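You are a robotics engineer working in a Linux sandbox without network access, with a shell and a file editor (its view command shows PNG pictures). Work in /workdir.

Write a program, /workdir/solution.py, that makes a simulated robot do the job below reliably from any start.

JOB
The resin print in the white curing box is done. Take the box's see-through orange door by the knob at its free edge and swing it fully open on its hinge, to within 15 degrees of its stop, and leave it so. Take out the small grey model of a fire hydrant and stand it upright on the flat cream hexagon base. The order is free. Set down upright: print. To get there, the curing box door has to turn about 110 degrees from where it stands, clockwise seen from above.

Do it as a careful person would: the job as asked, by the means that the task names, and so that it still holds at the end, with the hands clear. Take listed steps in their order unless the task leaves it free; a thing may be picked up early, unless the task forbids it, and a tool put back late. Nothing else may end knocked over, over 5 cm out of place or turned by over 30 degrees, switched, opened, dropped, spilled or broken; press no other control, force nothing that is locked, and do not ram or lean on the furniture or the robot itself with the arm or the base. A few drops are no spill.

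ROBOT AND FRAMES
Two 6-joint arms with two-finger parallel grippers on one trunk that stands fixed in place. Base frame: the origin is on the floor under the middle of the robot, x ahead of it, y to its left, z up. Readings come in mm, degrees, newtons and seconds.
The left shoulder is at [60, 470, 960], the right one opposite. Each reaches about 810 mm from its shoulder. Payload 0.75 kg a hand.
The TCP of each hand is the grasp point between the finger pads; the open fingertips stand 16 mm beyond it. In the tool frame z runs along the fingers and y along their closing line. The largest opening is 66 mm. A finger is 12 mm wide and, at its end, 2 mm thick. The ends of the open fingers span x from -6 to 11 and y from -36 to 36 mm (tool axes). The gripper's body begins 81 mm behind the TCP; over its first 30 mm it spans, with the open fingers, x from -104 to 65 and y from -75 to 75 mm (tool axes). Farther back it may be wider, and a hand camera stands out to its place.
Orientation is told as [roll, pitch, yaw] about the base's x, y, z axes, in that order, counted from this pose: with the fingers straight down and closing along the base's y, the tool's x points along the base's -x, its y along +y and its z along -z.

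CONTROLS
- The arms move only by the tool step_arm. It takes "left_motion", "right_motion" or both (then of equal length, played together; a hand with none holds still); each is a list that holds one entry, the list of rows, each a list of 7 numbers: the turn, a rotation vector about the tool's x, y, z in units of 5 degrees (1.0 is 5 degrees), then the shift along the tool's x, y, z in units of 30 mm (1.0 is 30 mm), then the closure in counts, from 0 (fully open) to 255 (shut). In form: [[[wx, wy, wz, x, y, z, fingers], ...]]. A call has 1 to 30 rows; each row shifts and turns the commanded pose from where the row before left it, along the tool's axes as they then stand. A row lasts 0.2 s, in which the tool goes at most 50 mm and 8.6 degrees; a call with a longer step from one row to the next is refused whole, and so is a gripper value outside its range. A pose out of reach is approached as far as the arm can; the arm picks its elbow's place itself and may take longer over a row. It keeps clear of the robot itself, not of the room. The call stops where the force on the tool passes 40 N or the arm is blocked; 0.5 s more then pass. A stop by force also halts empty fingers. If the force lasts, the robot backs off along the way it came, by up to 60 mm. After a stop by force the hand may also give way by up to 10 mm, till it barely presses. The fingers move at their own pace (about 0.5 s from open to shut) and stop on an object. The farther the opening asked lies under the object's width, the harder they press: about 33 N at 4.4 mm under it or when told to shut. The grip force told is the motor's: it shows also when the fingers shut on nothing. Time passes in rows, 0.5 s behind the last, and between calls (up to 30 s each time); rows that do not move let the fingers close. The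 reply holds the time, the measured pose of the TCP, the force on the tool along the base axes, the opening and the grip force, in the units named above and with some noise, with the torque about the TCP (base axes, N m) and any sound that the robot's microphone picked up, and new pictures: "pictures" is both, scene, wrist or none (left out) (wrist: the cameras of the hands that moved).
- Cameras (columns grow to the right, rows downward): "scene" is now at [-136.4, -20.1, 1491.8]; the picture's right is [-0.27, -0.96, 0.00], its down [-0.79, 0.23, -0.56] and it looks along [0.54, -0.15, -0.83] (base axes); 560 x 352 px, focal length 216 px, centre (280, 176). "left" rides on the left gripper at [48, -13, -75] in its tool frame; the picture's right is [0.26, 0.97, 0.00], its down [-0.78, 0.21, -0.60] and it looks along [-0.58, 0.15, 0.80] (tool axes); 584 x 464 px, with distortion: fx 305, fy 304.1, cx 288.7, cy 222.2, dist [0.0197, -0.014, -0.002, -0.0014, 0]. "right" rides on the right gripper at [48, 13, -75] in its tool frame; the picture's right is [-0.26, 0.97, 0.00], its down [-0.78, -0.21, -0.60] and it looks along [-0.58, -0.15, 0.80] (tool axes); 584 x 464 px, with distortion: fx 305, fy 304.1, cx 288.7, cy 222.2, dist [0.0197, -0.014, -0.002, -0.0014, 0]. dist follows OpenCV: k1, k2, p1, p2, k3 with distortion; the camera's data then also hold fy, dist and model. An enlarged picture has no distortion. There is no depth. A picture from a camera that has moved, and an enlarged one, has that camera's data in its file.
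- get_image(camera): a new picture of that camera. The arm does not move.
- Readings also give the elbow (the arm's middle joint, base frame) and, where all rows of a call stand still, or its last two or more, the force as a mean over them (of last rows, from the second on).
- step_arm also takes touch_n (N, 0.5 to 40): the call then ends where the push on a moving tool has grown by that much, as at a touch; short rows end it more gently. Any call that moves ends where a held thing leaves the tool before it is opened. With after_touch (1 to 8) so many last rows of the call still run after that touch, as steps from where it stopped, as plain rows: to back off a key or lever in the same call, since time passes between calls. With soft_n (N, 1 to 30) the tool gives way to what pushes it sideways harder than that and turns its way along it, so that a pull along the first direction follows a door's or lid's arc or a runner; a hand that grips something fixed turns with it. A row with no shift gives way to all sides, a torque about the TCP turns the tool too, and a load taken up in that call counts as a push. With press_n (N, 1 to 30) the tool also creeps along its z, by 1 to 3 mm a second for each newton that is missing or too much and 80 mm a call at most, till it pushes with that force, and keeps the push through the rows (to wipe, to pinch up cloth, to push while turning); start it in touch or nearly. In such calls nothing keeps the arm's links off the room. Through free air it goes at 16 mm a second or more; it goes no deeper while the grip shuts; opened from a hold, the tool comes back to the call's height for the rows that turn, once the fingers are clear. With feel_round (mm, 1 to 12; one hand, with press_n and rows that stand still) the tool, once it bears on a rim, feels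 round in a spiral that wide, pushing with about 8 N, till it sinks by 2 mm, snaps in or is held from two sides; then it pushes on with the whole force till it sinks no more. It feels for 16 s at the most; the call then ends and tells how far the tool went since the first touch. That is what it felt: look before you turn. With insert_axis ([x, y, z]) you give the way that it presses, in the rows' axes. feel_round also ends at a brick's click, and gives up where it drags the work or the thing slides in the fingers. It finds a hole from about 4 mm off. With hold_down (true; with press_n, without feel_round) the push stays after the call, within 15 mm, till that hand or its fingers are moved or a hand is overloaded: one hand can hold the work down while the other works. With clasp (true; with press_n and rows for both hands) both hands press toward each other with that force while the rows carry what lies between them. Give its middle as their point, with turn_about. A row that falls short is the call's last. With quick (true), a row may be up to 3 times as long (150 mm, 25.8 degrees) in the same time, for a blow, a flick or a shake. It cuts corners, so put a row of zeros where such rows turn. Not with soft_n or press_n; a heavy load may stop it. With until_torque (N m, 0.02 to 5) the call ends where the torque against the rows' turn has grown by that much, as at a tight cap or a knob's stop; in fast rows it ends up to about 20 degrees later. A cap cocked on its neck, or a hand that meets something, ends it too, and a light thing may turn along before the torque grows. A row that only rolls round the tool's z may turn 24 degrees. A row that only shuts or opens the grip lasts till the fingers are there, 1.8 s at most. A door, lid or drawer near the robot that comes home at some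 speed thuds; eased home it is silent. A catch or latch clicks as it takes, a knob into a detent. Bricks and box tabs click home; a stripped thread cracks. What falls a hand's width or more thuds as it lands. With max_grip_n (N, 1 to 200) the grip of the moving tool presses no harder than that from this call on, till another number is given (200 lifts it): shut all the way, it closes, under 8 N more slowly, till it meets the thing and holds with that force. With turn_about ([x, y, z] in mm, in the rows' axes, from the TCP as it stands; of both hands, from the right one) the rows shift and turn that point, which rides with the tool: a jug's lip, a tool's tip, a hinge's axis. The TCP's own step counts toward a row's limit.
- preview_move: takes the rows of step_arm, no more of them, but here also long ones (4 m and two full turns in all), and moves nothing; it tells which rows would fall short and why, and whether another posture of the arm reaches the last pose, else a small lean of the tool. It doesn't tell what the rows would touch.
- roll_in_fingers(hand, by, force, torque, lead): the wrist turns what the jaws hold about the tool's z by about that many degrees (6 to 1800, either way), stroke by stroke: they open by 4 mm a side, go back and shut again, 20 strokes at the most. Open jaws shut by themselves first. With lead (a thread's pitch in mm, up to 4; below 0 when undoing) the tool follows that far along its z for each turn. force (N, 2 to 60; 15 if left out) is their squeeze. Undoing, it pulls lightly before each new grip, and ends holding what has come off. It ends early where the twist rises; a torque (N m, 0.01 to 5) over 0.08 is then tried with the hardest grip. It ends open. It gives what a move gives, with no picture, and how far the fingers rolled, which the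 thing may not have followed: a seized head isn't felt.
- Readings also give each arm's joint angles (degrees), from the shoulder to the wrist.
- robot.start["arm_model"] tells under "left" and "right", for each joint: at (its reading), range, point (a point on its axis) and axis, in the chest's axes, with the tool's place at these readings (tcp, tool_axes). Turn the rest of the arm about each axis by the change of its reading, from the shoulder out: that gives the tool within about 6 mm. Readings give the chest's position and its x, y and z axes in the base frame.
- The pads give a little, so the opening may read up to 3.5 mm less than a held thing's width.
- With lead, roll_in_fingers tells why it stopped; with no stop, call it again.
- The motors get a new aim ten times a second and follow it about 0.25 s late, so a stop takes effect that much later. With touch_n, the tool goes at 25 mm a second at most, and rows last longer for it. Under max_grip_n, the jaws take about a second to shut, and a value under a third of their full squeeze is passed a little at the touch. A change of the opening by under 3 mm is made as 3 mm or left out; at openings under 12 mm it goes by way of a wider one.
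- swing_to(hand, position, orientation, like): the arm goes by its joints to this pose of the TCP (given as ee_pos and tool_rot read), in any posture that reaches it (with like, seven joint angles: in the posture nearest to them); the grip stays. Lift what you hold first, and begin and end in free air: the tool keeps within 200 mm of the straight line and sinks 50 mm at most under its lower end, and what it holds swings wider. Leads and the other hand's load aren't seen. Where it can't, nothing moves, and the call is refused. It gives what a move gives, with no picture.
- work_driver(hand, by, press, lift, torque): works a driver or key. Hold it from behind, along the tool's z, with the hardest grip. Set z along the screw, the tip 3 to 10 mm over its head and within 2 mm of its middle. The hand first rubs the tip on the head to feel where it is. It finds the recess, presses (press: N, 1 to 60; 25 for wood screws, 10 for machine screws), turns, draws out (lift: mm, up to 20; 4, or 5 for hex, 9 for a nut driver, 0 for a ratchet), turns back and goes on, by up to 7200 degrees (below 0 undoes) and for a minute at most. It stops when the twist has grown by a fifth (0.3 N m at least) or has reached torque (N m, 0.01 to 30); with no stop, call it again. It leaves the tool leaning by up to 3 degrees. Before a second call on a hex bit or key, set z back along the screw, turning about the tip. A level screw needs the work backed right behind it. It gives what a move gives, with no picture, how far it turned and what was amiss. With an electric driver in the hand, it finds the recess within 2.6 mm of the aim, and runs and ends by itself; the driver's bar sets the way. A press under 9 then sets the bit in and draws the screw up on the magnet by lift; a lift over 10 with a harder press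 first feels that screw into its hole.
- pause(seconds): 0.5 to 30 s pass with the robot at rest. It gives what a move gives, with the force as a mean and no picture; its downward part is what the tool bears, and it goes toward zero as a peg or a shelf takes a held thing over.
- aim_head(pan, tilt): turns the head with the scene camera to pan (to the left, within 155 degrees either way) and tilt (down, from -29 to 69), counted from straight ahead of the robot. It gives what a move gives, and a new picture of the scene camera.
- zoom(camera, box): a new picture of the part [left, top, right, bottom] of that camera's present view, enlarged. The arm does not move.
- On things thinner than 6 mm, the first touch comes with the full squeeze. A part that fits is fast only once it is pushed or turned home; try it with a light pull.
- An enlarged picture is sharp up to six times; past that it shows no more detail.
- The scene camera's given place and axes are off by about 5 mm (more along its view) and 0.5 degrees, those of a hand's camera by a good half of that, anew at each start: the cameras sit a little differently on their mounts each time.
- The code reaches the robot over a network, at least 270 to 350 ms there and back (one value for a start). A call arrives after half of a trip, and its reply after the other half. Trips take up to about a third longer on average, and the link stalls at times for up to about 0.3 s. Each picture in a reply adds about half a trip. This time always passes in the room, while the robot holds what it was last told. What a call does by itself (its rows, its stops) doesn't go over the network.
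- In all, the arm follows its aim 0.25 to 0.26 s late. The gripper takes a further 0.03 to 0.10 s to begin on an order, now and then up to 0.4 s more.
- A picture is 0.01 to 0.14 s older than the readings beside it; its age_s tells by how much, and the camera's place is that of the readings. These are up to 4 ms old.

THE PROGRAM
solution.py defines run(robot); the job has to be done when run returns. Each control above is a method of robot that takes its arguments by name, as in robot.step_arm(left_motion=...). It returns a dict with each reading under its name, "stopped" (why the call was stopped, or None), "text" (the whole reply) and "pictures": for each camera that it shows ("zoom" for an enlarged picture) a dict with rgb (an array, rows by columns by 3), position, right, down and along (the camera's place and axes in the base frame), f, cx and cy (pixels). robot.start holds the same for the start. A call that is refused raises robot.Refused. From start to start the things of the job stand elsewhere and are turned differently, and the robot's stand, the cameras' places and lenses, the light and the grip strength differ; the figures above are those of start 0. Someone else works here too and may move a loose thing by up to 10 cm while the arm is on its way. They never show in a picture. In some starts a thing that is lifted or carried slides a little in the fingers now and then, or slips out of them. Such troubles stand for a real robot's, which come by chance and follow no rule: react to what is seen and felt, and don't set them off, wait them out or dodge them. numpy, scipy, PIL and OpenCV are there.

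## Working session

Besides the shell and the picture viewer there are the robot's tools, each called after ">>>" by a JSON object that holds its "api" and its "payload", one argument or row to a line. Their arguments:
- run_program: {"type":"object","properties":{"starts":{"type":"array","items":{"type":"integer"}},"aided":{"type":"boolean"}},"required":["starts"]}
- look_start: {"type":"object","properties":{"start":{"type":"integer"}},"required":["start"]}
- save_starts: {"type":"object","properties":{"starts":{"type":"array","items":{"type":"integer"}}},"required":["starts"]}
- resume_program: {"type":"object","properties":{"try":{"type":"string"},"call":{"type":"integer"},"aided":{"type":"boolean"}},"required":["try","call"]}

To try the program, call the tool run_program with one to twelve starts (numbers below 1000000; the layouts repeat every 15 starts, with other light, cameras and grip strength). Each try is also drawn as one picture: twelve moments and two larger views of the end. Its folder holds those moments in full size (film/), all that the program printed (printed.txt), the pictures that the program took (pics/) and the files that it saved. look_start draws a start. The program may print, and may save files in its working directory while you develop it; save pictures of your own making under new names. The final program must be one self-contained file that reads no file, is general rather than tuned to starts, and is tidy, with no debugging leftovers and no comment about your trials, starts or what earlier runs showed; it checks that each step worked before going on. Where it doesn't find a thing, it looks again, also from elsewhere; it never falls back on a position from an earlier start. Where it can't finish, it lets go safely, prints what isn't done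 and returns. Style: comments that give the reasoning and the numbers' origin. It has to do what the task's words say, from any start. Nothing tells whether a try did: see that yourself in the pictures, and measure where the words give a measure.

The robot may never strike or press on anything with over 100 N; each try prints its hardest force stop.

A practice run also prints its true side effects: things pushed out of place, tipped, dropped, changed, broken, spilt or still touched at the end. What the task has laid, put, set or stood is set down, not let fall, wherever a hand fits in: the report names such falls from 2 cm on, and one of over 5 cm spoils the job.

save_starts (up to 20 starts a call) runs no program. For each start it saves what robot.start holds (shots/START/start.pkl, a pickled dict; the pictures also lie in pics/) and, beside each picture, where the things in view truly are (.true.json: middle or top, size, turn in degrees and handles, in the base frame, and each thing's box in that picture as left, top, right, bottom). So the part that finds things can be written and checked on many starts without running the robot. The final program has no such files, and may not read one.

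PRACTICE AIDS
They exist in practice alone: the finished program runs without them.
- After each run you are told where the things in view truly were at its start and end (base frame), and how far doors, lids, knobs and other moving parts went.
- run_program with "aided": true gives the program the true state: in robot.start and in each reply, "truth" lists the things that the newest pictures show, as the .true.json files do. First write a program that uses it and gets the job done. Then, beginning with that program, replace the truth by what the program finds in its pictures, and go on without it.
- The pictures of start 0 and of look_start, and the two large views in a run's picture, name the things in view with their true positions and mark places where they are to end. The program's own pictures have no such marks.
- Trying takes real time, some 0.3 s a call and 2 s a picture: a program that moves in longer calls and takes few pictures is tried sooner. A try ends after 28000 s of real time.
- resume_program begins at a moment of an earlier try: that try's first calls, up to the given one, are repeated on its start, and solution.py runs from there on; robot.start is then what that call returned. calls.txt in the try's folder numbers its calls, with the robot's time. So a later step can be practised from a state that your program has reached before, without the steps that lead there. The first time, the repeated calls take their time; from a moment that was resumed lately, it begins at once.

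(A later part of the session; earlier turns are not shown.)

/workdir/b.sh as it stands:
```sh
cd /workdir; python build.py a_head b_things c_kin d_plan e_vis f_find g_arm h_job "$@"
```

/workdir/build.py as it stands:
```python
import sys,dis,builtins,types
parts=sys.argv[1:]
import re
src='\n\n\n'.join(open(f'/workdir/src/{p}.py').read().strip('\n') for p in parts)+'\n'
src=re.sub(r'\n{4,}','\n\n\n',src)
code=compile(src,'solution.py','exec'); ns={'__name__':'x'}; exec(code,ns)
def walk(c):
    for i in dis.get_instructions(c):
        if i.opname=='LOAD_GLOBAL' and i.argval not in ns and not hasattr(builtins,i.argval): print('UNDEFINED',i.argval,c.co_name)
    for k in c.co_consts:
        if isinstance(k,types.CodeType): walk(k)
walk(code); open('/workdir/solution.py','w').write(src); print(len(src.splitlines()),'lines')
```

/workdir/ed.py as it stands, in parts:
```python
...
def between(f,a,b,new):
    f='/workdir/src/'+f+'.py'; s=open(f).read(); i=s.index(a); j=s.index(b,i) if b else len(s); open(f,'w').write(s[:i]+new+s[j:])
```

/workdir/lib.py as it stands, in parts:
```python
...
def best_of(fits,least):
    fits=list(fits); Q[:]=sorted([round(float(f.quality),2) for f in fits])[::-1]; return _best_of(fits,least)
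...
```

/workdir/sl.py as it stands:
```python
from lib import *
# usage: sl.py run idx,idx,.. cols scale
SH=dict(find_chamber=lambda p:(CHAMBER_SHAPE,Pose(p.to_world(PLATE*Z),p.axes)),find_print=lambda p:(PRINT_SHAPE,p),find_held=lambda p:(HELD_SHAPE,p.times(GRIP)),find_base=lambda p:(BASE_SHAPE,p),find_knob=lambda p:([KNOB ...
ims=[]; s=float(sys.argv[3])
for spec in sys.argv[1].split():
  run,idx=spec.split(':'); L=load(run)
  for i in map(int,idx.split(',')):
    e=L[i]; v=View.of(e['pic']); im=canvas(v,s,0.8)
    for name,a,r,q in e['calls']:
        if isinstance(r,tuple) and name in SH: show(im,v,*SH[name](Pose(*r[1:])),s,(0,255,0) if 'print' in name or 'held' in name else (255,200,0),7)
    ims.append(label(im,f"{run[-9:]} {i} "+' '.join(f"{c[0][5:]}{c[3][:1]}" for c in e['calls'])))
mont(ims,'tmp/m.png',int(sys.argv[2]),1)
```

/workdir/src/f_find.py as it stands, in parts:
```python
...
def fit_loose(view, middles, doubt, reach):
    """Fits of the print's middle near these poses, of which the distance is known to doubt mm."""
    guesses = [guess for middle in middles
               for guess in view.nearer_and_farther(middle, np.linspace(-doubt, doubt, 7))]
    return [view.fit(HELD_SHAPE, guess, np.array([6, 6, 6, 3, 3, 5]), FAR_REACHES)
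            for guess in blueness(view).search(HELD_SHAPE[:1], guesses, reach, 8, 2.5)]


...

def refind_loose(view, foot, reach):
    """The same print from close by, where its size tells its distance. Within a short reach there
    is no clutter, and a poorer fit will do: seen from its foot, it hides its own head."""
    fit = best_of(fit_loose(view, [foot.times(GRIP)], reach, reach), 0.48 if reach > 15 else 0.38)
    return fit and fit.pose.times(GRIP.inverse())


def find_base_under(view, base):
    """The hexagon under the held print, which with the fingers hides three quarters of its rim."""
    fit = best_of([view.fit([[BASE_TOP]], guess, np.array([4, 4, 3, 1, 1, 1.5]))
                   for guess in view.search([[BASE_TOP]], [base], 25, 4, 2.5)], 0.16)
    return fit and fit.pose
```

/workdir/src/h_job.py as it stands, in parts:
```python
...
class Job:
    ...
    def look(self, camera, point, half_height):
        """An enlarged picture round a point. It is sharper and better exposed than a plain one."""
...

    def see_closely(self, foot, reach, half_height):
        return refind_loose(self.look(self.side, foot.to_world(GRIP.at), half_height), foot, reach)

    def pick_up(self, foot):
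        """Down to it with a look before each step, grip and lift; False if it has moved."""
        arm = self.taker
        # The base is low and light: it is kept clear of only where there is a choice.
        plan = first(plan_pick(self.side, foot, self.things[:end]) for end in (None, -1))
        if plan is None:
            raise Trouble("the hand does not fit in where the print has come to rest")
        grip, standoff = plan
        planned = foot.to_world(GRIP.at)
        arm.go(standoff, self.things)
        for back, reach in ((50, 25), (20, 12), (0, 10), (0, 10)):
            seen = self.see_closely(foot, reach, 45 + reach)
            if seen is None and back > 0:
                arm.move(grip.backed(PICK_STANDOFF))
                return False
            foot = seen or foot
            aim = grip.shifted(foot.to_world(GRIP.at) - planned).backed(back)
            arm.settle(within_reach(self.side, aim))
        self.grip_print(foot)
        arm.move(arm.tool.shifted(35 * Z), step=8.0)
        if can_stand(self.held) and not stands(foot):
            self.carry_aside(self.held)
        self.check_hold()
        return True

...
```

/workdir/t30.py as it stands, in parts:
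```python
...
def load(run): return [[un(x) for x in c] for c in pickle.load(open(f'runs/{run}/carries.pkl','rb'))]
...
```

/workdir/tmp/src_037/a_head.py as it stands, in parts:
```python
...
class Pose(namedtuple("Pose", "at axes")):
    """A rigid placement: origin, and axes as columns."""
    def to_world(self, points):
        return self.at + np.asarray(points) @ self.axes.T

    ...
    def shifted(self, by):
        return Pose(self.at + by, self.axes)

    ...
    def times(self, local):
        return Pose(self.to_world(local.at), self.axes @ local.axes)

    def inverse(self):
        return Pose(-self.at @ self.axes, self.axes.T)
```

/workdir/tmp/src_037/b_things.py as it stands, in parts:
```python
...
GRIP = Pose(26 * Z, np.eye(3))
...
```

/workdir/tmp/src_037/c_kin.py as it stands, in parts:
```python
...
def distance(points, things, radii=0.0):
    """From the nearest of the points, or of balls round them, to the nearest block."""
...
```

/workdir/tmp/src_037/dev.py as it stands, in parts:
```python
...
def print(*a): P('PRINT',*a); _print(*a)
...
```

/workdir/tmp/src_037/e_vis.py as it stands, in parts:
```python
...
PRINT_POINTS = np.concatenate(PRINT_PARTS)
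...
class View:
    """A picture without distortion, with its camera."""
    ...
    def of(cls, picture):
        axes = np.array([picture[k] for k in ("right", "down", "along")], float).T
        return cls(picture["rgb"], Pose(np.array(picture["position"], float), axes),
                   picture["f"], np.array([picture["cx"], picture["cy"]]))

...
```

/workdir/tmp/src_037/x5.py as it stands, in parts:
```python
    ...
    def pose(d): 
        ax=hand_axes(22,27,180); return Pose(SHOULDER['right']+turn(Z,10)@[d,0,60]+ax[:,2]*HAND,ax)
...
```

```bash
cd /workdir && sed -n 98,150p runs/038_start14/dev.txt | cut -c1-200; grep -n -A12 "^\[136\]" runs/038_start37/dev.txt | cut -c1-200; python sl.py '038_start37:48,49,55,137 038_start14:32,34,46' 4 0.6
```

```text
[30] find_loose [0.51, 0.46, 0.45] [443.9 -47.2 773.9] moved [-9.8 24.1  8.2] [-93.1  19.5  55.9] centre [433.1 -21.4 774.3] axis [-38.5  92.3   1.4]
[31] refind_loose [0.58, 0.58, 0.55] [443.8 -47.5 774.2] moved [-0.1 -0.2  0.4] [-1.2  3.2  0.2] centre [432.9 -21.7 774.7] axis [-38.7  92.2   1.7]
plan_pick [433.1 -25.5 782.4] head 73 tilt 75 camtop True foot towards -67 stands False q [ 47.  37.  72.   8.  57. 151.] 2.9
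  r #96 t=261.6 [ 469.6 -529.1 1232.7] err [ 1.6 -0.2 -4.5] [0.  0.1 0.2] F [12  1  3] q [   0  -26  114  -55   20 -108] op 66.0
  swing right [  -0.  -26.  114.  -55.   20. -108.] [  0. -26. 114.   7.  69. 151.] [  0. -26. 114.   7.  69. 151.]
  r #98 t=271.6 [426.5 -46.1 873.3] err [0.3 1.6 4. ] [ 0.4 -0.3 -0.3] F [2 1 6] q [ 47  37  72   8  57 151] op 66.0
[32] refind_loose [0.65, 0.64, 0.62] [446.7 -40.  775. ] moved [2.9 7.4 0.7] [ 4.6 -1.4  0.8] centre [435.4 -14.5 777.3] axis [-40.1  91.2   8.1]
  r #100 t=274.8 [430.3 -29.6 830.8] err [-1.5  1.  -2.3] [0.  0.1 0.1] F [-15 -17   1] q [ 48  44  68   8  55 151] op 66.0
[33] refind_loose [0.71, 0.71, 0.7] [447.4 -43.  775.2] moved [ 0.7 -2.9  0.2] [-0.4 -1.3 -0.4] centre [436.3 -17.3 777. ] axis [-39.7  91.5   6.6]
  r #102 t=277.6 [432.  -27.3 803.3] err [-3.  -1.2 -0.6] [-0.3  0.5  0.1] F [-14 -15   4] q [ 48  47  68   8  53 151] op 66.0
  r #103 t=278.8 [433.5 -26.6 803.6] err [-1.5 -0.5 -0.3] [-0.2  0.1  0. ] F [-10 -10   5] q [ 48  47  67   8  52 151] op 65.6
[34] refind_loose [0.76, 0.74, 0.73] [448.5 -44.9 775.5] moved [ 1.1 -1.9  0.3] [-2.3  3.7  0. ] centre [437.4 -19.2 777. ] axis [-39.4  91.8   5.4]
   STOPPED step_arm stopped in row 3 (right hand): the force on the tool passed its limit at 40 N (the readings are from after the stop); the commanded pose is now the measured one
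  r #105 t=281.1 [435.4 -24.4 802.7] err [-2.2 -1.4 18.1] [-0.   0.5 -1.8] F [5 5 0] q [ 48  48  66   8  53 153] op 65.6
PRINT Trouble: the right arm stopped in row 3 (right hand): the force on the tool passed its limit at 40 N (the readings are from after the stop); the commanded pose is now the measured one.
   TRUE hydrant prin [429.0, -19.0, 776.0] [-130.2   35.5   16. ] tilt 90 yaw -6.0
  r #107 t=289.6 [ 453.9 -445.5 1163.7] err [ 4.9  2.8 -2.2] [-0.3  0.4  0.8] F [13  0  9] q [  0 -25 113  11  35 148] op 66.0
[35] refind_box [0.88, 0.87, 0.87] [546.2  45.  772.3] moved [1.1 1.3 0.1] [0. 0. 0.]
[35] find_door [0.57, 0.56, 0.55] 108.3116823624718
[36] find_base [0.87, 0.87, 0.87] [ 701.3 -343.1  769.9] moved [ 131.3 -263.1   -2.4] up [0. 0.]
[37] find_base [0.75, 0.75, 0.75] [ 692.5 -339.7  777.6] moved [-8.8  3.4  7.7] up [0. 0.]
[38] find_print [0.25, 0.25, 0.22] None
plan_reach [ 0.  0. 26.] head -6 tilt 27 camtop True q [  50.   28.  113. -159.   26.  -15.] 1.5
  r #114 t=304.1 [ 408.5 -109.2  987.9] err [-1.3 -0.9 -9.4] [-0.9  0.9  0.1] F [ 1 -2  5] q [ 38   6 118  96  22  72] op 66.0
[39] find_chamber [0.55, 0.55, 0.42] [564.8  33.  762.4] moved [ 18.7 -12.1  -9.9] [ 1.8  0.2 -4.4]
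[39] find_print [0.25, 0.25, 0.23] None
  r #116 t=311.0 [ 465.3 -395.4 1286.6] err [0.2 1.5 0.1] [-0.5 -0.2  0.3] F [14 -2  5] q [  0 -26 113  96  22  71] op 66.0
  swing right [  0. -26. 113.  96.  22.  71.] [  0. -26. 114.  72. -21. 122.] [  0. -26. 114.  72. -21. 122.]
  r #118 t=319.3 [392.1 -88.  986.3] err [-2.4  2.3  2.4] [ 0.2 -0.3  0.4] F [ 0 -1  3] q [ 57   7 119  71 -21 122] op 66.0
[40] find_chamber [0.71, 0.61, 0.49] [559.8  24.5 755.1] moved [-5.  -8.4 -7.4] [-1.1  1.1  0.1]
[40] find_print [0.34, 0.32, 0.31] None
  r #120 t=327.1 [ 460.7 -536.8 1306. ] err [-4.   2.   3.9] [-0.  -0.8  0.2] F [14  1  8] q [  0 -27 114  71 -21 123] op 66.0
  swing right [  0. -27. 114.  71. -21. 123.] [  0. -26. 114.  98.  28.  67.] [  0. -26. 114.  98.  27.  67.]
  r #122 t=334.2 [ 442.6 -149.2  981.9] err [-0.7  1.8  1.6] [ 0.3 -0.4  0.2] F [-1  2  6] q [ 29   7 119  99  28  66] op 66.0
[41] find_chamber [0.73, 0.72, 0.6] [569.9  34.6 765.2] moved [10.  10.1 10.1] [ 0.9 -0.7  0.1]
[41] find_print [0.27, 0.27, 0.25] None
  r #126 t=352.5 [ 378.7 -113.5  938.4] err [1.6 2.8 3.2] [ 0.3 -0.4  0.5] F [ -5 -10   2] q [  55    8  117  -55   21 -109] op 66.0
[42] find_loose [0.57, 0.57, 0.56] [423.5 -50.2 772.7] moved [-31.3  20.7   7.5] [-80.   43.2  33.3] centre [427.7 -22.5 773.4] axis [15.2 98.8  2.6]
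[43] refind_loose [0.58, 0.58, 0.58] [423.1 -50.6 773.9] moved [-0.3 -0.4  1.2] [-0.8 -1.   0. ] centre [427.3 -22.9 774.3] axis [15.1 98.8  1.4]
plan_pick [426.7 -27.  782. ] head 81 tilt 75 camtop True foot towards -99 stands False q [ 46.  37.  72.  10.  59. 140.] 1.0
  r #129 t=364.4 [ 465.8 -531.7 1242.3] err [-2.3 -2.6  4.1] [ 0.1 -0.3 -0.3] F [13  2  7] q [   0  -27  113  -54   21 -110] op 66.0
  swing right [  -0.  -27.  113.  -54.   21. -110.] [  0. -26. 114.   9.  71. 141.] [ -0. -26. 114.   9.  71. 141.]
  r #131 t=374.4 [420.4 -50.5 868. ] err [-2.8 -0.5 -0.9] [ 0.   0.3 -0.2] F [-6 -6  4] q [ 46  37  73  10  58 141] op 66.0
[44] refind_loose [0.57, 0.57, 0.52] [426.8 -43.6 777.6] moved [3.6 7.  3.7] [2.5 0.3 0.4] centre [430.8 -16.  779.2] axis [14.4 98.8  5.7]
  r #133 t=377.4 [429.5 -31.8 837.2] err [1.2 1.  2.1] [ 0.3 -0.3  0. ] F [-12 -15   3] q [ 47  43  68  10  56 141] op 66.0
[45] refind_loose [0.66, 0.65, 0.65] [427.2 -45.5 775.5] moved [ 0.5 -1.9 -2.1] [ 0.7 -0.4 -0.1] centre [431.3 -17.9 777.5] axis [14.5 98.7  7.1]
  r #135 t=380.4 [429.9 -26.5 805.4] err [-0.   0.5  1. ] [ 0.2  0.1 -0.2] F [-13 -15   4] q [ 47  47  67  11  54 141] op 66.0
[46] refind_loose [0.7, 0.7, 0.7] [428.  -47.9 774.8] moved [ 0.7 -2.4 -0.7] [ 0.5 -1.8 -0.4] centre [432.1 -20.3 777.1] axis [14.9 98.5  8.3]
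   STOPPED step_arm stopped in row 4 (right hand): the force on the tool passed its limit at 40 N (the readings are from after the stop); the commanded pose is now the measured one
  r #137 t=383.0 [431.2 -24.3 805.1] err [-0.3  0.  20.4] [ 0.4  0.2 -1.6] F [7 8 2] q [ 47  47  67  10  54 142] op 65.6
PRINT Trouble: the right arm stopped in row 4 (right hand): the force on the tool passed its limit at 40 N (the readings are from after the stop); the commanded pose is now the measured one.
   TRUE hydrant prin [427.0, -23.0, 776.0] [-136.6   34.9   16. ] tilt 90 yaw -32.0
  r #139 t=391.5 [ 450.3 -437.6 1162.5] err [ 3.3  3.2 -2. ] [-0.2  0.4  0.5] F [13  2  7] q [  1 -26 113  14  36 137] op 66.0
343:[136] refind_loose [0.74, 0.74, 0.73] [ 543.3 -110.8  788.6] moved [-0.5  0.2  0.3] [-1.4 -1.1  3.5] centre [ 534.7 -137.4  789.3] axis [-30.7 -95.1   2.6]
344-plan_pick [ 533.5 -140.9  794.9] head 72 tilt 45 camtop False foot towards 72 stands False q [  18.   30.  100.   64.   40. -102.] 0.4
345-  r #364 t=1278.5 [ 514.3 -203.   856.2] err [ 0.3 -1.5 -2.3] [ 0.3  0.5 -0.4] F [2 1 4] q [  18   30  100   64   40 -102] op 65.8
346-[137] refind_loose [0.44, 0.33, 0.31] None
347-  r #366 t=1280.8 [ 513.5 -202.2  859.1] err [-0.5 -0.7  0.6] [-0.3 -0.2  0.2] F [11  3 -7] q [  18   30  100   64   40 -102] op 65.8
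348-  r #368 t=1291.7 [ 591.4 -210.8  926.4] err [-2.4 -2.8 -4.5] [-0.2  0.8 -0.3] F [-13 -11  -1] q [  35   31   81  -46   42 -108] op 65.8
349-[138] find_loose [0.39, 0.38, 0.37] [ 669.3 -308.1  816.3] moved [-13.5 -87.2  55.4] [-70.5  57.7 -13.1] centre [ 687.8 -287.1  815.1] axis [66.1 74.9 -4.2]
350-[139] refind_loose [0.31, 0.27, 0.25] None
351-  r #373 t=1314.8 [ 423.8 -168.4  924.2] err [ 1.2 -0.9  1.1] [ 0.1 -0.1 -0.2] F [16  8 -5] q [ 27  12 113  61  37  87] op 65.8
352-[140] find_loose [0.39, 0.38, 0.3] [435.2  65.3 724.1] moved [-10.3 145.8 -29. ] [-4.2 -1.4 -1.2] centre [432.4  69.6 751.7] axis [-10.1  15.2  98.3]
353-[141] refind_loose [0.28, 0.26, 0.26] None
354-  r #378 t=1336.5 [ 457.5 -171.   927.3] err [1.2 0.  0.3] [ 0.2 -0.2 -0.3] F [-2 -3  3] q [ 49  16 107 -58  38 -91] op 65.8
355-[142] find_loose [0.69, 0.69, 0.68] [ 540.3 -107.5  787.7] moved [-5.9 60.7 30.7] [  66.4   95.7 -116.9] centre [ 531.7 -134.1  788.3] axis [-30.6 -95.2   2.1]
```

View /workdir/tmp/m.png

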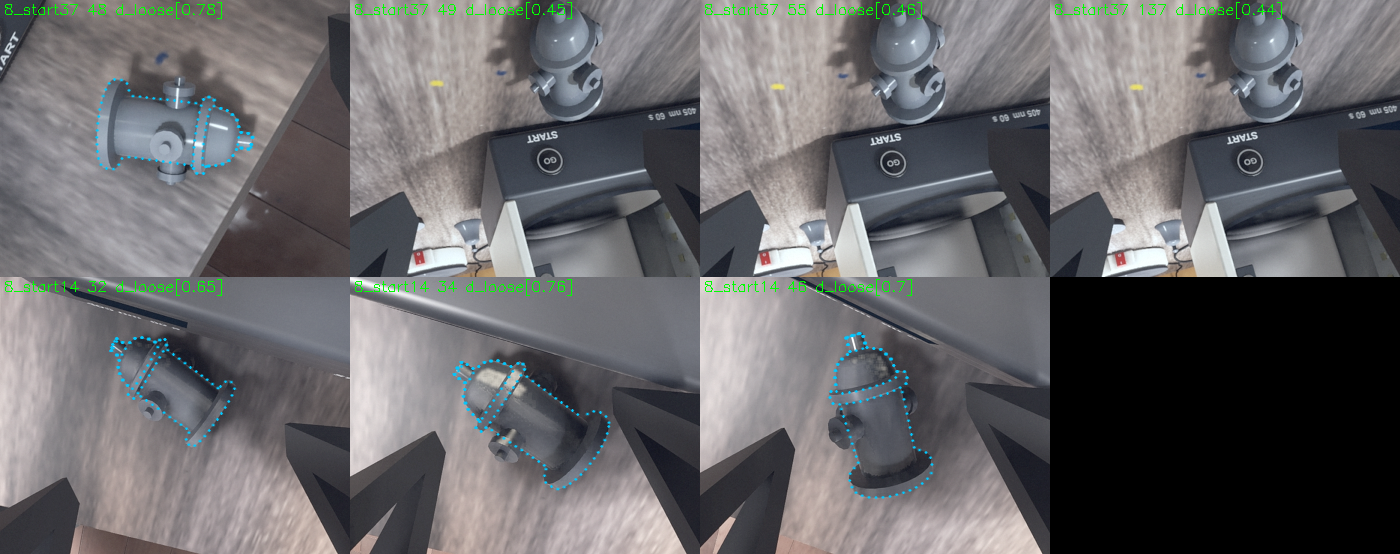

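```bash
cd /workdir && cat > t38.py <<'E'
from lib import *
for run,idx in [('038_start37',[49,55,72,85,91,103,109,124,137,33]),('037_start43',[61,77]),('037_start1005',[32,37,54,118]),('037_start103',[40,59]),('037_start148',[39])]:
    L=load(run)
    for i in idx:
        e=L[i]; name,a,r,q=e['calls'][0]; v=View.of(e['pic']); foot=Pose(*a[0][1:]); out=[]
        for doubt,rc in ((25,25),(25,45),(45,45),(30,60)):
            t=time.process_time(); fits=fit_loose(v,[foot.times(GRIP)],doubt,rc)
            b=max(fits,key=lambda f:f.quality)
            out.append(f"{b.quality:.2f} {np.round(b.pose.at-foot.times(GRIP).at).astype(int)} {time.process_time()-t:.0f}s")
        print(run[-9:],i,' | '.join(out),flush=True)
E
python t38.py
```

```text
8_start37 49 0.45 [-28  -8 -13] 1s | 0.44 [-28  -8 -13] 1s | 0.40 [-30  -8 -15] 1s | 0.43 [-28  -8 -14] 1s
8_start37 55 0.46 [-25 -10 -12] 1s | 0.59 [-23   2 -23] 1s | 0.67 [-23   1 -21] 1s | 0.58 [-23   4 -25] 1s
8_start37 72 0.37 [-24 -11 -13] 1s | 0.67 [-24   0 -21] 1s | 0.62 [-24  -1 -21] 1s | 0.56 [-23   2 -24] 1s
8_start37 85 0.44 [-28  -7 -13] 1s | 0.55 [-27   6 -25] 1s | 0.42 [-28  -7 -13] 1s | 0.41 [-27  -8 -13] 1s
8_start37 91 0.44 [-25 -10 -11] 1s | 0.56 [-23   1 -22] 1s | 0.38 [-24  -8 -13] 1s | 0.69 [-23   1 -21] 1s
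8_start37 103 0.40 [-28  -6 -13] 0s | 0.40 [-28  -6 -13] 1s | 0.55 [-26   8 -26] 1s | 0.55 [-26   8 -26] 1s
8_start37 109 0.39 [-25  -7 -13] 1s | 0.39 [-25  -7 -13] 1s | 0.63 [-24   1 -20] 1s | 0.38 [-24   0 -18] 1s
8_start37 124 0.38 [-25  -7 -14] 1s | 0.60 [-24   0 -22] 1s | 0.69 [-24   1 -21] 1s | 0.62 [-24   1 -22] 1s
8_start37 137 0.44 [-28  -9 -14] 1s | 0.51 [-27   5 -25] 1s | 0.61 [-26   7 -27] 1s | 0.43 [-28  -9 -14] 1s
8_start37 33 0.51 [  0 -10  -2] 0s | 0.51 [  0 -10  -2] 1s | 0.46 [ -4 -10   0] 1s | 0.46 [ -4 -10   0] 1s
7_start43 61 0.28 [ 20 -13   8] 1s | 0.28 [ 20 -13   8] 1s | 0.37 [ 18 -18   3] 1s | 0.31 [ 21 -19   8] 1s
7_start43 77 0.52 [ 22 -10   6] 1s | 0.52 [ 22 -10   6] 1s | 0.54 [ 22 -10   6] 1s | 0.60 [24 -9  9] 1s
start1005 32 0.57 [-7  9 -2] 0s | 0.57 [-7  9 -2] 1s | 0.58 [-7  9 -2] 1s | 0.58 [-7  9 -2] 1s
start1005 37 0.57 [-14  21   5] 0s | 0.57 [-14  21   5] 1s | 0.58 [-14  21   5] 1s | 0.57 [-14  21   5] 1s
start1005 54 0.55 [-14  21   5] 0s | 0.47 [-11  23   3] 0s | 0.58 [-13  21   5] 0s | 0.47 [-11  23   3] 1s
start1005 118 0.65 [-14  23   9] 1s | 0.73 [-16  21  11] 1s | 0.73 [-16  21  11] 1s | 0.73 [-16  21  11] 1s
_start103 40 0.50 [ 8 -8  0] 0s | 0.50 [ 8 -8  0] 0s | 0.41 [ 7 -8 -2] 0s | 0.44 [ 6 -7 -3] 1s
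_start103 59 0.72 [11 -5  5] 0s | 0.72 [11 -5  5] 1s | 0.71 [11 -4  5] 1s | 0.72 [11 -5  5] 1s
_start148 39 0.75 [21 -8 10] 1s | 0.75 [21 -8 10] 1s | 0.74 [21 -8 10] 1s | 0.74 [21 -8 10] 1s
```

```bash
cd /workdir && cat > t38.py <<'E'
from lib import *
for run,idx in [('038_start37',[49,55,72,85,91,103,109,124,137,33]),('037_start43',[61,77]),('037_start1005',[32,37,54,118]),('037_start103',[40,59]),('037_start148',[39])]:
    L=load(run)
    for i in idx:
        e=L[i]; name,a,r,q=e['calls'][0]; v=View.of(e['pic']); foot=Pose(*a[0][1:]); out=[]
        for seq in ((40,20),(40,20,12)):
            g=foot.times(GRIP); s=''
            for rc in seq:
                b=max(fit_loose(v,[Pose(g.at,foot.axes)],rc,rc),key=lambda f:f.quality); g=b.pose; s+=f"{b.quality:.2f} "
            out.append(s+f"{np.round(b.pose.at-foot.times(GRIP).at).astype(int)}")
        print(run[-9:],i,' | '.join(out),flush=True)
E
python t38.py
```

```text
8_start37 49 0.41 0.70 [-27   5 -24] | 0.41 0.70 0.71 [-27   5 -24]
8_start37 55 0.58 0.74 [-23   1 -21] | 0.58 0.74 0.74 [-23   1 -21]
8_start37 72 0.57 0.68 [-24   0 -21] | 0.57 0.68 0.66 [-24   1 -21]
8_start37 85 0.36 0.70 [-27   5 -23] | 0.36 0.70 0.70 [-27   5 -23]
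8_start37 91 0.69 0.69 [-23   1 -21] | 0.69 0.69 0.69 [-23   1 -21]
8_start37 103 0.55 0.70 [-27   6 -23] | 0.55 0.70 0.70 [-27   6 -23]
8_start37 109 0.68 0.68 [-24   2 -21] | 0.68 0.68 0.69 [-24   2 -21]
8_start37 124 0.65 0.69 [-24   1 -21] | 0.65 0.69 0.68 [-24   1 -21]
8_start37 137 0.61 0.62 [-27   4 -24] | 0.61 0.62 0.70 [-27   4 -23]
8_start37 33 0.46 0.48 [ -4 -10   0] | 0.46 0.48 0.46 [ -4 -10   0]
7_start43 61 0.46 0.63 [ 22 -14  10] | 0.46 0.63 0.63 [ 22 -14  10]
7_start43 77 0.51 0.59 [24 -9  9] | 0.51 0.59 0.60 [24 -9  9]
start1005 32 0.57 0.58 [-7  9 -2] | 0.57 0.58 0.58 [-7  9 -2]
start1005 37 0.58 0.58 [-14  21   5] | 0.58 0.58 0.56 [-14  21   5]
start1005 54 0.56 0.56 [-14  21   5] | 0.56 0.56 0.57 [-14  21   5]
start1005 118 0.73 0.73 [-16  21  11] | 0.73 0.73 0.73 [-16  21  11]
_start103 40 0.41 0.55 [10 -9  3] | 0.41 0.55 0.54 [10 -9  3]
_start103 59 0.71 0.72 [11 -4  5] | 0.71 0.72 0.72 [11 -4  5]
_start148 39 0.51 0.76 [21 -8 10] | 0.51 0.76 0.76 [21 -8 10]
```

```bash
cd /workdir && cat > /tmp/e.py <<'E'
import sys; sys.path.insert(0,'/workdir'); from ed import *
between('f_find','def refind_loose','def find_base_under','''def refind_loose(view, foot, reach):
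    """The same print from close by, where its size tells its distance. Within a short reach there
    is no clutter, and a poorer fit will do: seen from its foot, it hides its own head."""
    fit = best_of(fit_loose(view, [foot.times(GRIP)], reach, reach), 0.25)
    if fit:  # anew from there, for parallax
        fits = fit_loose(view, [Pose(fit.pose.at, foot.axes)], reach / 2, reach / 2)
        fit = best_of(fits + [fit], 0.48 if reach > 15 else 0.38)
    return fit and fit.pose.times(GRIP.inverse())


''')
between('h_job','    def see_closely','    def pick_up','''    def see_closely(self, foot, reach, half_height):
        """How the hand read the box in another posture is no guide here. So the box is put where
        the head sees it, at the table's height as the resting print tells it."""
        foot = refind_loose(self.look(self.side, foot.to_world(GRIP.at), half_height), foot, reach)
        if foot:
            table = foot.to_world(PRINT_POINTS)[:, 2].min()
            self.chamber = self.box.shifted((table - self.box.at[2]) * Z)
        return foot

''')
sub('h_job','((50, 25), (20, 12), (0, 10), (0, 10))','((50, 40), (20, 15), (0, 10), (0, 10))')
E
python /tmp/e.py; cat > t39.py <<'E'
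from lib import *
for run in sys.argv[1:]:
    L=load(run); s=''
    for i,e in enumerate(L):
        for name,a,r,q in e['calls']:
            if name=='refind_loose' and a[1]==20:
                f=refind_loose(View.of(e['pic']),Pose(*a[0][1:]),a[1]); s+=f" {i}:{q[0]}>{Q[0]}"
    print(run,s,flush=True)
E
(python t39.py 038_start37 037_start43 > /tmp/a.txt & python t39.py 037_start1005 038_start14 038_start43 038_start1005 >/tmp/b.txt; wait); cat /tmp/a.txt /tmp/b.txt; sh b.sh dev x9
```

```text
038_start37  32:0.61>0.61 48:0.78>0.78 52:0.25>0.25 54:0.71>0.72 66:0.36>0.37 68:0.27>0.27 71:0.72>0.72 82:0.17>0.17 84:0.74>0.74 87:0.26>0.27 90:0.76>0.76 102:0.76>0.77 105:0.26>0.29 108:0.71>0.71 123:0.72>0.72 134:0.33>0.34 136:0.74>0.75 139:0.31>0.31 141:0.28>0.28 143:0.73>0.74
037_start43  39:0.35>0.35 57:0.34>0.34 60:0.62>0.62 76:0.59>0.59
037_start1005  31:0.57>0.59 36:0.6>0.62 51:0.37>0.37 53:0.61>0.61 58:0.38>0.4 69:0.36>0.39 71:0.62>0.62 87:0.62>0.62 102:0.64>0.64 117:0.74>0.74
038_start14  31:0.58>0.58 43:0.58>0.58 55:0.66>0.67 70:0.57>0.57
038_start43  39:0.57>0.57
038_start1005  30:0.29>0.29 32:0.77>0.77
1734 lines
```

>>> {"api": "run_program", "payload": {
  "starts": [37,14,43,1005,19,26],
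  "aided": true
}}

```text
start 37: the program ran to its end; ended at 246 s after 114 calls; force stops 0; side effects: none; picture: runs/039_start37/film.png
truly, at the start (base frame, mm): curing box door middle [544.0, -27.0, 906.0], turned to 0.0 degrees (shut 0.0, open 110.0); bare hexagon base middle [702.0, -229.0, 767.0], turned -72.0 degrees; curing box middle [615.0, 49.0, 877.0], turned 45.0 degrees; start key middle [587.0, -64.0, 793.0], slid to -0.0 (shut 0.0, open 2.0)
truly, at the end (base frame, mm): curing box door middle [380.0, -2.0, 906.0], turned to 106.6 degrees (shut 0.0, open 110.0); hydrant print middle [702.0, -232.0, 802.0], turned 57.0 degrees; bare hexagon base middle [702.0, -229.0, 767.0], turned -72.0 degrees
truly, parts that move: curing box door turns from 0 (shut) to 110 (open) degrees: 0 at the start, 0 to 106.6 on the way, 106.6 at the end; start key slides from 0 (shut) to 2 (open) mm: -0 at the start, -0 to -0 on the way, -0 at the end; shaker switch turns from -9 (shut) to 9 (open) degrees: -9 at the start, -9 to -9 on the way, -9 at the end; shaker cup slides from 0 (shut) to 4 (open) mm: -0 at the start, -0 to -0 on the way, -0 at the end; turntable switch turns from -9 (shut) to 9 (open) degrees: -9 at the start, -9 to -9 on the way, -9 at the end; curing plate turns from 0 (shut) to 360 (open) degrees: 0.1 at the start, -4.8 to 0.8 on the way, -4.8 at the end
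Trouble: the print has slipped out.
The door is open.
The print stands on the base.

start 14: the program ran to its end; ended at 677 s after 249 calls; force stops 0; side effects: none; picture: runs/039_start14/film.png
truly, at the start (base frame, mm): curing box door middle [473.0, -27.0, 906.0], turned to 0.0 degrees (shut 0.0, open 110.0); bare hexagon base middle [693.0, -337.0, 767.0], turned -106.0 degrees; curing box middle [544.0, 49.0, 877.0], turned 45.0 degrees; start key middle [516.0, -64.0, 793.0], slid to -0.0 (shut 0.0, open 2.0)
truly, at the end (base frame, mm): curing box door middle [311.0, -5.0, 906.0], turned to 105.8 degrees (shut 0.0, open 110.0); hydrant print middle [696.0, -338.0, 802.0], turned -144.0 degrees; bare hexagon base middle [693.0, -337.0, 767.0], turned -106.0 degrees
truly, parts that move: curing box door turns from 0 (shut) to 110 (open) degrees: 0 at the start, 0 to 105.9 on the way, 105.8 at the end; start key slides from 0 (shut) to 2 (open) mm: -0 at the start, -0 to -0 on the way, -0 at the end; shaker switch turns from -9 (shut) to 9 (open) degrees: -9 at the start, -9 to -9 on the way, -9 at the end; shaker cup slides from 0 (shut) to 4 (open) mm: -0 at the start, -0 to -0 on the way, -0 at the end; turntable switch turns from -9 (shut) to 9 (open) degrees: -9 at the start, -9 to -9 on the way, -9 at the end; curing plate turns from 0 (shut) to 360 (open) degrees: -0 at the start, -0.2 to 2 on the way, 2 at the end
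Trouble: the print has slipped out.
Trouble: the print is not to be seen.
The door is open.
The print stands on the base.

start 43: the program ran to its end; ended at 403 s after 181 calls; force stops 0; side effects: none; picture: runs/039_start43/film.png
truly, at the start (base frame, mm): curing box door middle [304.0, 316.0, 906.0], turned to 0.0 degrees (shut 0.0, open 110.0); bare hexagon base middle [628.0, 337.0, 767.0], turned 20.0 degrees; curing box middle [301.0, 420.0, 877.0], turned 89.0 degrees; unpainted plaque middle [570.0, 515.0, 762.0], turned 6.0 degrees
truly, at the end (base frame, mm): curing box door middle [191.0, 194.0, 906.0], turned to 103.2 degrees (shut 0.0, open 110.0); hydrant print middle [629.0, 338.0, 802.0], turned 101.0 degrees; bare hexagon base middle [628.0, 337.0, 767.0], turned 20.0 degrees; curing box middle [294.0, 409.0, 877.0], turned 96.0 degrees; curing plate middle [294.0, 409.0, 821.0], turned to -0.2 degrees (shut 0.0, open 360.0); shaker cup middle [685.0, 580.0, 841.0], slid to -0.0 (shut 0.0, open 4.0); unpainted plaque middle [570.0, 515.0, 762.0], turned 6.0 degrees; turntable platter middle [505.0, 780.0, 801.0], turned to -0.0 degrees (shut 0.0, open 360.0)
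truly, parts that move: curing box door turns from 0 (shut) to 110 (open) degrees: 0 at the start, 0 to 103.2 on the way, 103.2 at the end; start key slides from 0 (shut) to 2 (open) mm: -0 at the start, -0 to -0 on the way, -0 at the end; shaker switch turns from -9 (shut) to 9 (open) degrees: -9 at the start, -9 to -9 on the way, -9 at the end; shaker cup slides from 0 (shut) to 4 (open) mm: -0 at the start, -0 to -0 on the way, -0 at the end; turntable switch turns from -9 (shut) to 9 (open) degrees: -9 at the start, -9 to -9 on the way, -9 at the end; turntable platter turns from 0 (shut) to 360 (open) degrees: -0 at the start, -0 to -0 on the way, -0 at the end; curing plate turns from 0 (shut) to 360 (open) degrees: -1.1 at the start, -1.1 to -0.2 on the way, -0.2 at the end
Trouble: the print has slipped out.
Trouble: the hand does not reach the base.
The door is open.
The print stands on the base.

start 1005: the program ran to its end; ended at 422 s after 166 calls; force stops 0; side effects: none; picture: runs/039_start1005/film.png
truly, at the start (base frame, mm): curing box door middle [473.0, -27.0, 906.0], turned to 0.0 degrees (shut 0.0, open 110.0); bare hexagon base middle [618.0, -214.0, 767.0], turned -30.0 degrees; curing box middle [544.0, 49.0, 877.0], turned 45.0 degrees; start key middle [516.0, -64.0, 793.0], slid to -0.0 (shut 0.0, open 2.0)
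truly, at the end (base frame, mm): curing box door middle [311.0, -4.0, 906.0], turned to 104.0 degrees (shut 0.0, open 110.0); hydrant print middle [617.0, -218.0, 802.0], turned 146.0 degrees; bare hexagon base middle [618.0, -214.0, 767.0], turned -30.0 degrees
truly, parts that move: curing box door turns from 0 (shut) to 110 (open) degrees: 0 at the start, 0 to 104 on the way, 104 at the end; start key slides from 0 (shut) to 2 (open) mm: -0 at the start, -0 to -0 on the way, -0 at the end; shaker switch turns from -9 (shut) to 9 (open) degrees: -9 at the start, -9 to -9 on the way, -9 at the end; shaker cup slides from 0 (shut) to 4 (open) mm: -0 at the start, -0 to -0 on the way, -0 at the end; turntable switch turns from -9 (shut) to 9 (open) degrees: -9 at the start, -9 to -9 on the way, -9 at the end; curing plate turns from 0 (shut) to 360 (open) degrees: -0.1 at the start, -0.1 to 1.3 on the way, 0.3 at the end
Trouble: the print has slipped out.
Trouble: the hand does not see the base.
The door is open.
The print stands on the base.

start 19: the program ran to its end; ended at 1987 s after 539 calls; force stops 0; side effects: fresh hydrant tipped; fresh hydrant was dropped, not set down; picture: runs/039_start19/film.png
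truly, at the start (base frame, mm): curing box door middle [438.0, 8.0, 906.0], turned to 0.0 degrees (shut 0.0, open 110.0); hydrant print middle [472.0, 51.0, 851.0], turned 45.0 degrees; bare hexagon base middle [669.0, -267.0, 767.0], turned -21.0 degrees; curing box middle [509.0, 84.0, 877.0], turned 45.0 degrees
truly, at the end (base frame, mm): curing box door middle [273.0, 32.0, 906.0], turned to 107.5 degrees (shut 0.0, open 110.0); hydrant print middle [468.0, -78.0, 778.0], turned 70.0 degrees; bare hexagon base middle [669.0, -267.0, 767.0], turned -21.0 degrees
truly, parts that move: curing box door turns from 0 (shut) to 110 (open) degrees: 0 at the start, 0 to 107.5 on the way, 107.5 at the end; start key slides from 0 (shut) to 2 (open) mm: -0 at the start, -0 to -0 on the way, -0 at the end; shaker switch turns from -9 (shut) to 9 (open) degrees: -9 at the start, -9 to -9 on the way, -9 at the end; shaker cup slides from 0 (shut) to 4 (open) mm: -0 at the start, -0 to -0 on the way, -0 at the end; turntable switch turns from -9 (shut) to 9 (open) degrees: -9 at the start, -9 to -9 on the way, -9 at the end; curing plate turns from 0 (shut) to 360 (open) degrees: 0 at the start, 0 to 1.1 on the way, 0.9 at the end
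Trouble: the print has slipped out.
Trouble: the print is not to be seen.
Trouble: the print is not to be seen.
Trouble: the print is not to be seen.
Trouble: the print is not to be seen.
Trouble: the print is not to be seen.
Trouble: the print is not to be seen.
Trouble: the print is not to be seen.
Trouble: the print is not to be seen.
Trouble: the print is not to be seen.
Trouble: the print is not to be seen.
Trouble: the print is not to be seen.
The door is open.
Not done: the print has not been seen standing on the base.

start 26: the program ran to its end; ended at 389 s after 162 calls; force stops 1, the hardest at 40 N; side effects: none; picture: runs/039_start26/film.png
truly, at the start (base frame, mm): curing box door middle [515.0, -54.0, 906.0], turned to 0.0 degrees (shut 0.0, open 110.0); bare hexagon base middle [602.0, -325.0, 767.0], turned -162.0 degrees; start key middle [520.0, -110.0, 793.0], slid to -0.0 (shut 0.0, open 2.0); curing box middle [620.0, -50.0, 877.0], turned 0.0 degrees; rough round base middle [710.0, -245.0, 764.0], turned 0.0 degrees; unpainted plaque middle [715.0, -320.0, 762.0], turned -84.0 degrees
truly, at the end (base frame, mm): curing box door middle [416.0, 80.0, 906.0], turned to 104.5 degrees (shut 0.0, open 110.0); hydrant print middle [605.0, -326.0, 802.0], turned -112.0 degrees; bare hexagon base middle [602.0, -325.0, 767.0], turned -162.0 degrees; start key middle [517.0, -107.0, 793.0], slid to -0.0 (shut 0.0, open 2.0)
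truly, parts that move: curing box door turns from 0 (shut) to 110 (open) degrees: 0 at the start, 0 to 105 on the way, 104.5 at the end; start key slides from 0 (shut) to 2 (open) mm: -0 at the start, -0 to -0 on the way, -0 at the end; shaker switch turns from -9 (shut) to 9 (open) degrees: -9 at the start, -9 to -9 on the way, -9 at the end; shaker cup slides from 0 (shut) to 4 (open) mm: -0 at the start, -0 to -0 on the way, -0 at the end; turntable switch turns from -9 (shut) to 9 (open) degrees: -9 at the start, -9 to -9 on the way, -9 at the end; curing plate turns from 0 (shut) to 360 (open) degrees: 0.4 at the start, 0 to 0.7 on the way, 0.1 at the end; turntable platter turns from 0 (shut) to 360 (open) degrees: -0 at the start, -0 to -0 on the way, -0 at the end
The print is not where it stood; backing out to look again.
Trouble: the print has slipped out.
The door is open.
The print stands on the base.
```

```bash
cd /workdir; grep -E "loose|PRINT|plan_pick|plan_aside|TRUE hydr" runs/039_start19/dev.txt | cut -c1-190 | head -40; for s in 14 43 1005 26; do echo == $s; grep -E "loose|PRINT|plan_pick|plan_aside|plan_carry|plan_bend|STOPPED" runs/039_start$s/dev.txt | grep -v refind_loose | cut -c1-170; done
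```

```text
   TRUE hydrant prin [472.0, 51.0, 851.0] None tilt 0 yaw 45.0
   TRUE hydrant prin [473.0, 49.0, 855.0] [-48.8  -0.7  95. ] tilt 0 yaw 46.0
   TRUE hydrant prin [407.0, -33.0, 851.0] [-153.4  -12.    91. ] tilt 8 yaw 48.0
   PRINT forced drop
   TRUE hydrant prin [468.0, -78.0, 778.0] [-142.1  -87.    18. ] tilt 95 yaw 70.0
PRINT Trouble: the print has slipped out.
[30] find_loose [0.38, 0.36, 0.36] [344.1 -86.6 791. ] moved [-31.9 -75.9  39.7] [  39.7   97.2 -103.1] centre [ 348.  -114.2  793.6] axis [ 13.9 -98.6   9.2]
[31] refind_loose [0.29, 0.29, 0.27] None
[32] find_loose [0.52, 0.49, 0.48] [443.9 -64.8 768.7] moved [-69.2  69.4  16.9] [-24.6  76.4 -59. ] centre [470.6 -69.2 775.7] axis [ 95.5 -15.7  25.1]
[33] refind_loose [0.49, 0.48, 0.47] [444.5 -62.5 768. ] moved [ 0.6  2.4 -0.7] [-1.6  0.6 -3.3] centre [471.  -68.2 774.9] axis [ 94.7 -20.6  24.6]
plan_pick [464.1 -70.4 780. ] head 28 tilt 45 camtop False foot towards 168 stands False q [ 54.  24. 114. -91.  18. 110.] 3.6
[34] refind_loose [0.41, 0.38, 0.37] None
[35] find_loose [0.36, 0.32, 0.31] None
[36] find_loose [0.38, 0.37, 0.37] [333.9  32.9 779.8] moved [-6.5 78.7 28.4] [-93.1  26.8  45.6] centre [327.2  60.1 778.2] axis [-23.9  96.9  -5.8]
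[37] refind_loose [0.31, 0.3, 0.3] None
[38] find_loose [0.28, 0.28, 0.28] None
[39] find_loose [] None
PRINT Trouble: the print is not to be seen.
[47] find_loose [0.39, 0.39, 0.38] [343.8 -86.  787.9] moved [-33.2 -75.3  36. ] [  39.7   99.3 -101.7] centre [ 347.9 -113.7  789.6] axis [ 14.8 -98.7   6.1]
[48] refind_loose [0.31, 0.29, 0.29] None
[49] find_loose [0.52, 0.5, 0.49] [442.8 -63.9 774. ] moved [-71.3  70.4  21.7] [-24.   82.9 -61. ] centre [469.6 -70.3 778.5] axis [ 96.  -22.8  16.2]
[50] refind_loose [0.6, 0.6, 0.59] [443.4 -63.1 772.6] moved [ 0.6  0.9 -1.4] [ 1.9 -0.5 -0.1] centre [470.2 -69.6 777.1] axis [ 95.8 -23.5  16.3]
plan_pick [463.2 -71.7 782.4] head 26 tilt 45 camtop False foot towards 166 stands False q [ 55.  24. 114. -88.  20. 108.] 3.3
[51] refind_loose [0.4, 0.4, 0.4] None
[52] find_loose [0.32, 0.32, 0.31] None
[53] find_loose [0.36, 0.33, 0.32] None
[54] find_loose [0.3, 0.27, 0.26] None
[55] find_loose [] None
PRINT Trouble: the print is not to be seen.
[63] find_loose [0.37, 0.35, 0.33] None
[64] find_loose [0.48, 0.47, 0.46] [442.4 -63.4 773.7] moved [-70.9  71.1  22.5] [-23.9  82.9 -61. ] centre [469.2 -69.8 778.3] axis [ 96.  -22.9  16.2]
[65] refind_loose [0.62, 0.62, 0.62] [442.7 -62.7 772.9] moved [ 0.3  0.7 -0.8] [-0.2  0.3 -0.3] centre [469.5 -69.2 777.3] axis [ 95.9 -23.4  15.8]
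plan_pick [462.6 -71.3 782.6] head 26 tilt 45 camtop False foot towards 166 stands False q [ 55.  24. 114. -88.  20. 108.] 3.3
[66] refind_loose [0.42, 0.42, 0.41] None
[67] find_loose [0.33, 0.3, 0.29] None
[68] find_loose [0.36, 0.32, 0.31] None
[69] find_loose [0.26, 0.26, 0.25] None
[70] find_loose [0.28, 0.22, 0.22] None
PRINT Trouble: the print is not to be seen.
[78] find_loose [0.4, 0.36, 0.36] [343.8 -88.9 796.9] moved [-33.4 -75.6  39.1] [  37.3   95.  -106.2] centre [ 347.7 -116.5  800.2] axis [ 13.9 -98.3  11.9]
== 14
   PRINT forced drop
PRINT Trouble: the print has slipped out.
[30] find_loose [0.42, 0.41, 0.37] [333.  -65.6 799.4] moved [-119.8    5.1   34.4] [-57.1  61.5   5. ] centre [352.9 -46.2 802.8] axis [71.  69.4 11.9]
[32] find_loose [0.33, 0.33, 0.31] None
[33] find_loose [0.24, 0.23, 0.22] None
[34] find_loose [0.39, 0.37, 0.35] [415.6 -38.9 800.9] moved [-2.  67.3 35.9] [  5.9  97.  -67.7] centre [434.  -60.  801.4] axis [ 65.7 -75.4   1.9]
[36] find_loose [0.34, 0.32, 0.3] None
[37] find_loose [0.29, 0.28, 0.28] None
PRINT Trouble: the print is not to be seen.
[45] find_loose [0.44, 0.42, 0.41] [332.5 -64.7 798.1] moved [-120.2    5.9   32.7] [-56.6  61.7   4.2] centre [352.7 -45.5 801.5] axis [72.  68.3 12.3]
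[47] find_loose [0.33, 0.31, 0.3] None
[48] find_loose [0.49, 0.47, 0.41] [ 598.7 -317.5  816. ] moved [-117.9   34.2   45.3] [-59.   63.1   2.9] centre [ 619.  -298.4  818.1] axis [72.5 68.4  7.7]
[50] find_loose [0.4, 0.37, 0.35] [380.6 -29.6 775. ] moved [-36.9  76.4   9.6] [-98.5   1.8  73.1] centre [360.8  -9.8 775.6] axis [-70.6  70.8   2. ]
plan_pick [364.3 -14.1 781.2] head 115 tilt 60 camtop True foot towards -45 stands False q [42. 35. 82. 34. 58. 89.] 3.7
plan_aside [437.2 -96.8 788.7] head 114 tilt 59 camtop True foot towards -45 q [34. 42. 78. 36. 60. 80.] 0.5
[65] find_loose [0.71, 0.68, 0.36] [ 436.9 -129.6  766.7] moved [-15.9 -59.7   1.2] [-87.2  21.4  55.1] centre [ 427.8 -103.3  769.3] axis [-32.5  94.1   9.5]
plan_pick [ 428.6 -105.8  778.1] head 108 tilt 88 camtop False foot towards -72 stands False q [ 44.  37.  71.   2.  71. -65.] 0.6
plan_aside [436.  -92.8 781.9] head -180 tilt 88 camtop False foot towards 18 q [  45.   46.   65.    1.   70. -154.] 0.4
[80] find_loose [0.65, 0.63, 0.62] [458.7 -90.8 770.2] moved [  5.7 -20.    5. ] [-100.7  -59.3  115.5] centre [432.  -99.4 770.8] axis [-95.1 -30.7   2.1]
plan_pick [ 428.  -100.8  777.4] head 18 tilt 45 camtop False foot towards 18 stands False q [ 60.  21. 120. -87.  28. 119.] 0.4
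plan_aside [446.3 -81.5 784. ] head 30 tilt 47 camtop True foot towards 180 q [ 50.  32. 104. -81.  14. -86.] 1.0
plan_carry (np.float64(-9.768358105442275), 41.0) 0.6
PRINT The door is open.
PRINT The print stands on the base.
== 43
   PRINT forced drop
PRINT Trouble: the print has slipped out.
[35] find_loose [0.44, 0.44, 0.4] [386.9 260.6 757.7] moved [104.8  10.2  -3.2] [-57.3 -65.3  72.1] centre [359.2 261.6 761.9] axis [-98.8   3.7  14.9]
[37] find_loose [0.43, 0.43, 0.42] [347.5 268.  775.9] moved [-96.4 -23.7  11.3] [-72.   77.4 -84. ] centre [374.  259.3 774. ] axis [ 94.8 -31.2  -6.8]
plan_pick [376.2 259.5 781.8] head 172 tilt 60 camtop False foot towards 162 stands False q [-27.  40.  73.  -9.  95. 163.] 0.9
plan_aside [382.6 267.  803.9] head 91 tilt 41 camtop True foot towards -89 q [-47.  41.  86.  30.  94.  24.] 1.4
plan_carry None 0.0
plan_bend_over None 0.1
PRINT Trouble: the hand does not reach the base.
plan_aside [431.9 268.2 803.1] head 46 tilt 41 camtop True foot towards -134 q [-49.  31. 106.  56.  65.  42.] 0.7
[54] find_loose [0.58, 0.57, 0.56] [426.6 261.4 748.7] moved [145.1  11.  -12.1] [ 0.1 -0.2 -2. ] centre [428.8 262.3 776.6] axis [ 7.7  3.2 99.7]
plan_pick [422.9 258.1 782.1] head 35 tilt 45 camtop True foot towards -159 stands True q [-59.  25. 112.  53.  61.  51.] 1.2
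plan_carry (np.float64(31.04923273498703), np.float64(56.75874403403894)) 4.5
PRINT The door is open.
PRINT The print stands on the base.
== 1005
   PRINT forced drop
PRINT Trouble: the print has slipped out.
[29] find_loose [0.31, 0.3, 0.3] None
[30] find_loose [0.7, 0.7, 0.7] [478.1 -66.6 780.2] moved [-36.2  69.6  27.9] [ 23.9 102.3 -85.3] centre [489.6 -92.1 779.7] axis [ 41.1 -91.1  -1.7]
plan_pick [488.5 -96.  785.8] head 85 tilt 45 camtop False foot towards 115 stands False q [  22.   33.   96. -119.  -46.   74.] 0.8
plan_aside [ 475.5 -111.4  791.4] head 70 tilt 41 camtop True foot towards -110 q [ 31.  34. 102. -94. -29. -81.] 1.1
plan_carry (np.float64(69.71681492353477), 41.0) 0.8
PRINT Trouble: the hand does not see the base.
plan_aside [ 512.4 -145.7  792.5] head 50 tilt 41 camtop True foot towards -130 q [ 30.  33. 105. -72. -16. -89.] 0.9
[48] find_loose [0.35, 0.34, 0.33] None
[49] find_loose [0.7, 0.66, 0.65] [ 531.4 -140.6  763.8] moved [17.2 -4.8 11.2] [ 1.5  0.2 -0.1] centre [ 529.7 -140.   791.8] axis [-6.1  2.2 99.8]
plan_pick [ 522.7 -141.9  797.5] head 20 tilt 45 camtop True foot towards -26 stands True q [ 44.  21. 115. -85.  16. -78.] 0.2
plan_carry (np.float64(9.693726156207603), 41.0) 2.0
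PRINT The door is open.
PRINT The print stands on the base.
== 26
PRINT The print is not where it stood; backing out to look again.
   STOPPED step_arm stopped in row 3 (right hand): the force on the tool passed its limit at 40 N (the readings are from after the stop); the commanded pose is now the me
   PRINT forced drop
PRINT Trouble: the print has slipped out.
[39] find_loose [0.34, 0.31, 0.31] None
[40] find_loose [0.58, 0.57, 0.57] [460.4 -89.1 783.6] moved [-68.6  80.7  21.3] [ 80.6  66.7 -75.8] centre [ 453.7 -116.2  781.3] axis [-23.9 -96.7  -8.2]
plan_pick [ 452.6 -119.5  786.9] head 76 tilt 45 camtop False foot towards 76 stands False q [  24.   23.  115. -106.  -35.   67.] 0.7
plan_aside [ 455.5 -165.8  787.3] head 53 tilt 43 camtop True foot towards -68 q [  31.   26.  119.  -57.  -18. -141.] 1.0
plan_carry (np.float64(83.8541497720505), 41.0) 1.7
plan_carry (np.float64(83.8541497720505), 41.0) 1.5
PRINT The door is open.
PRINT The print stands on the base.
```

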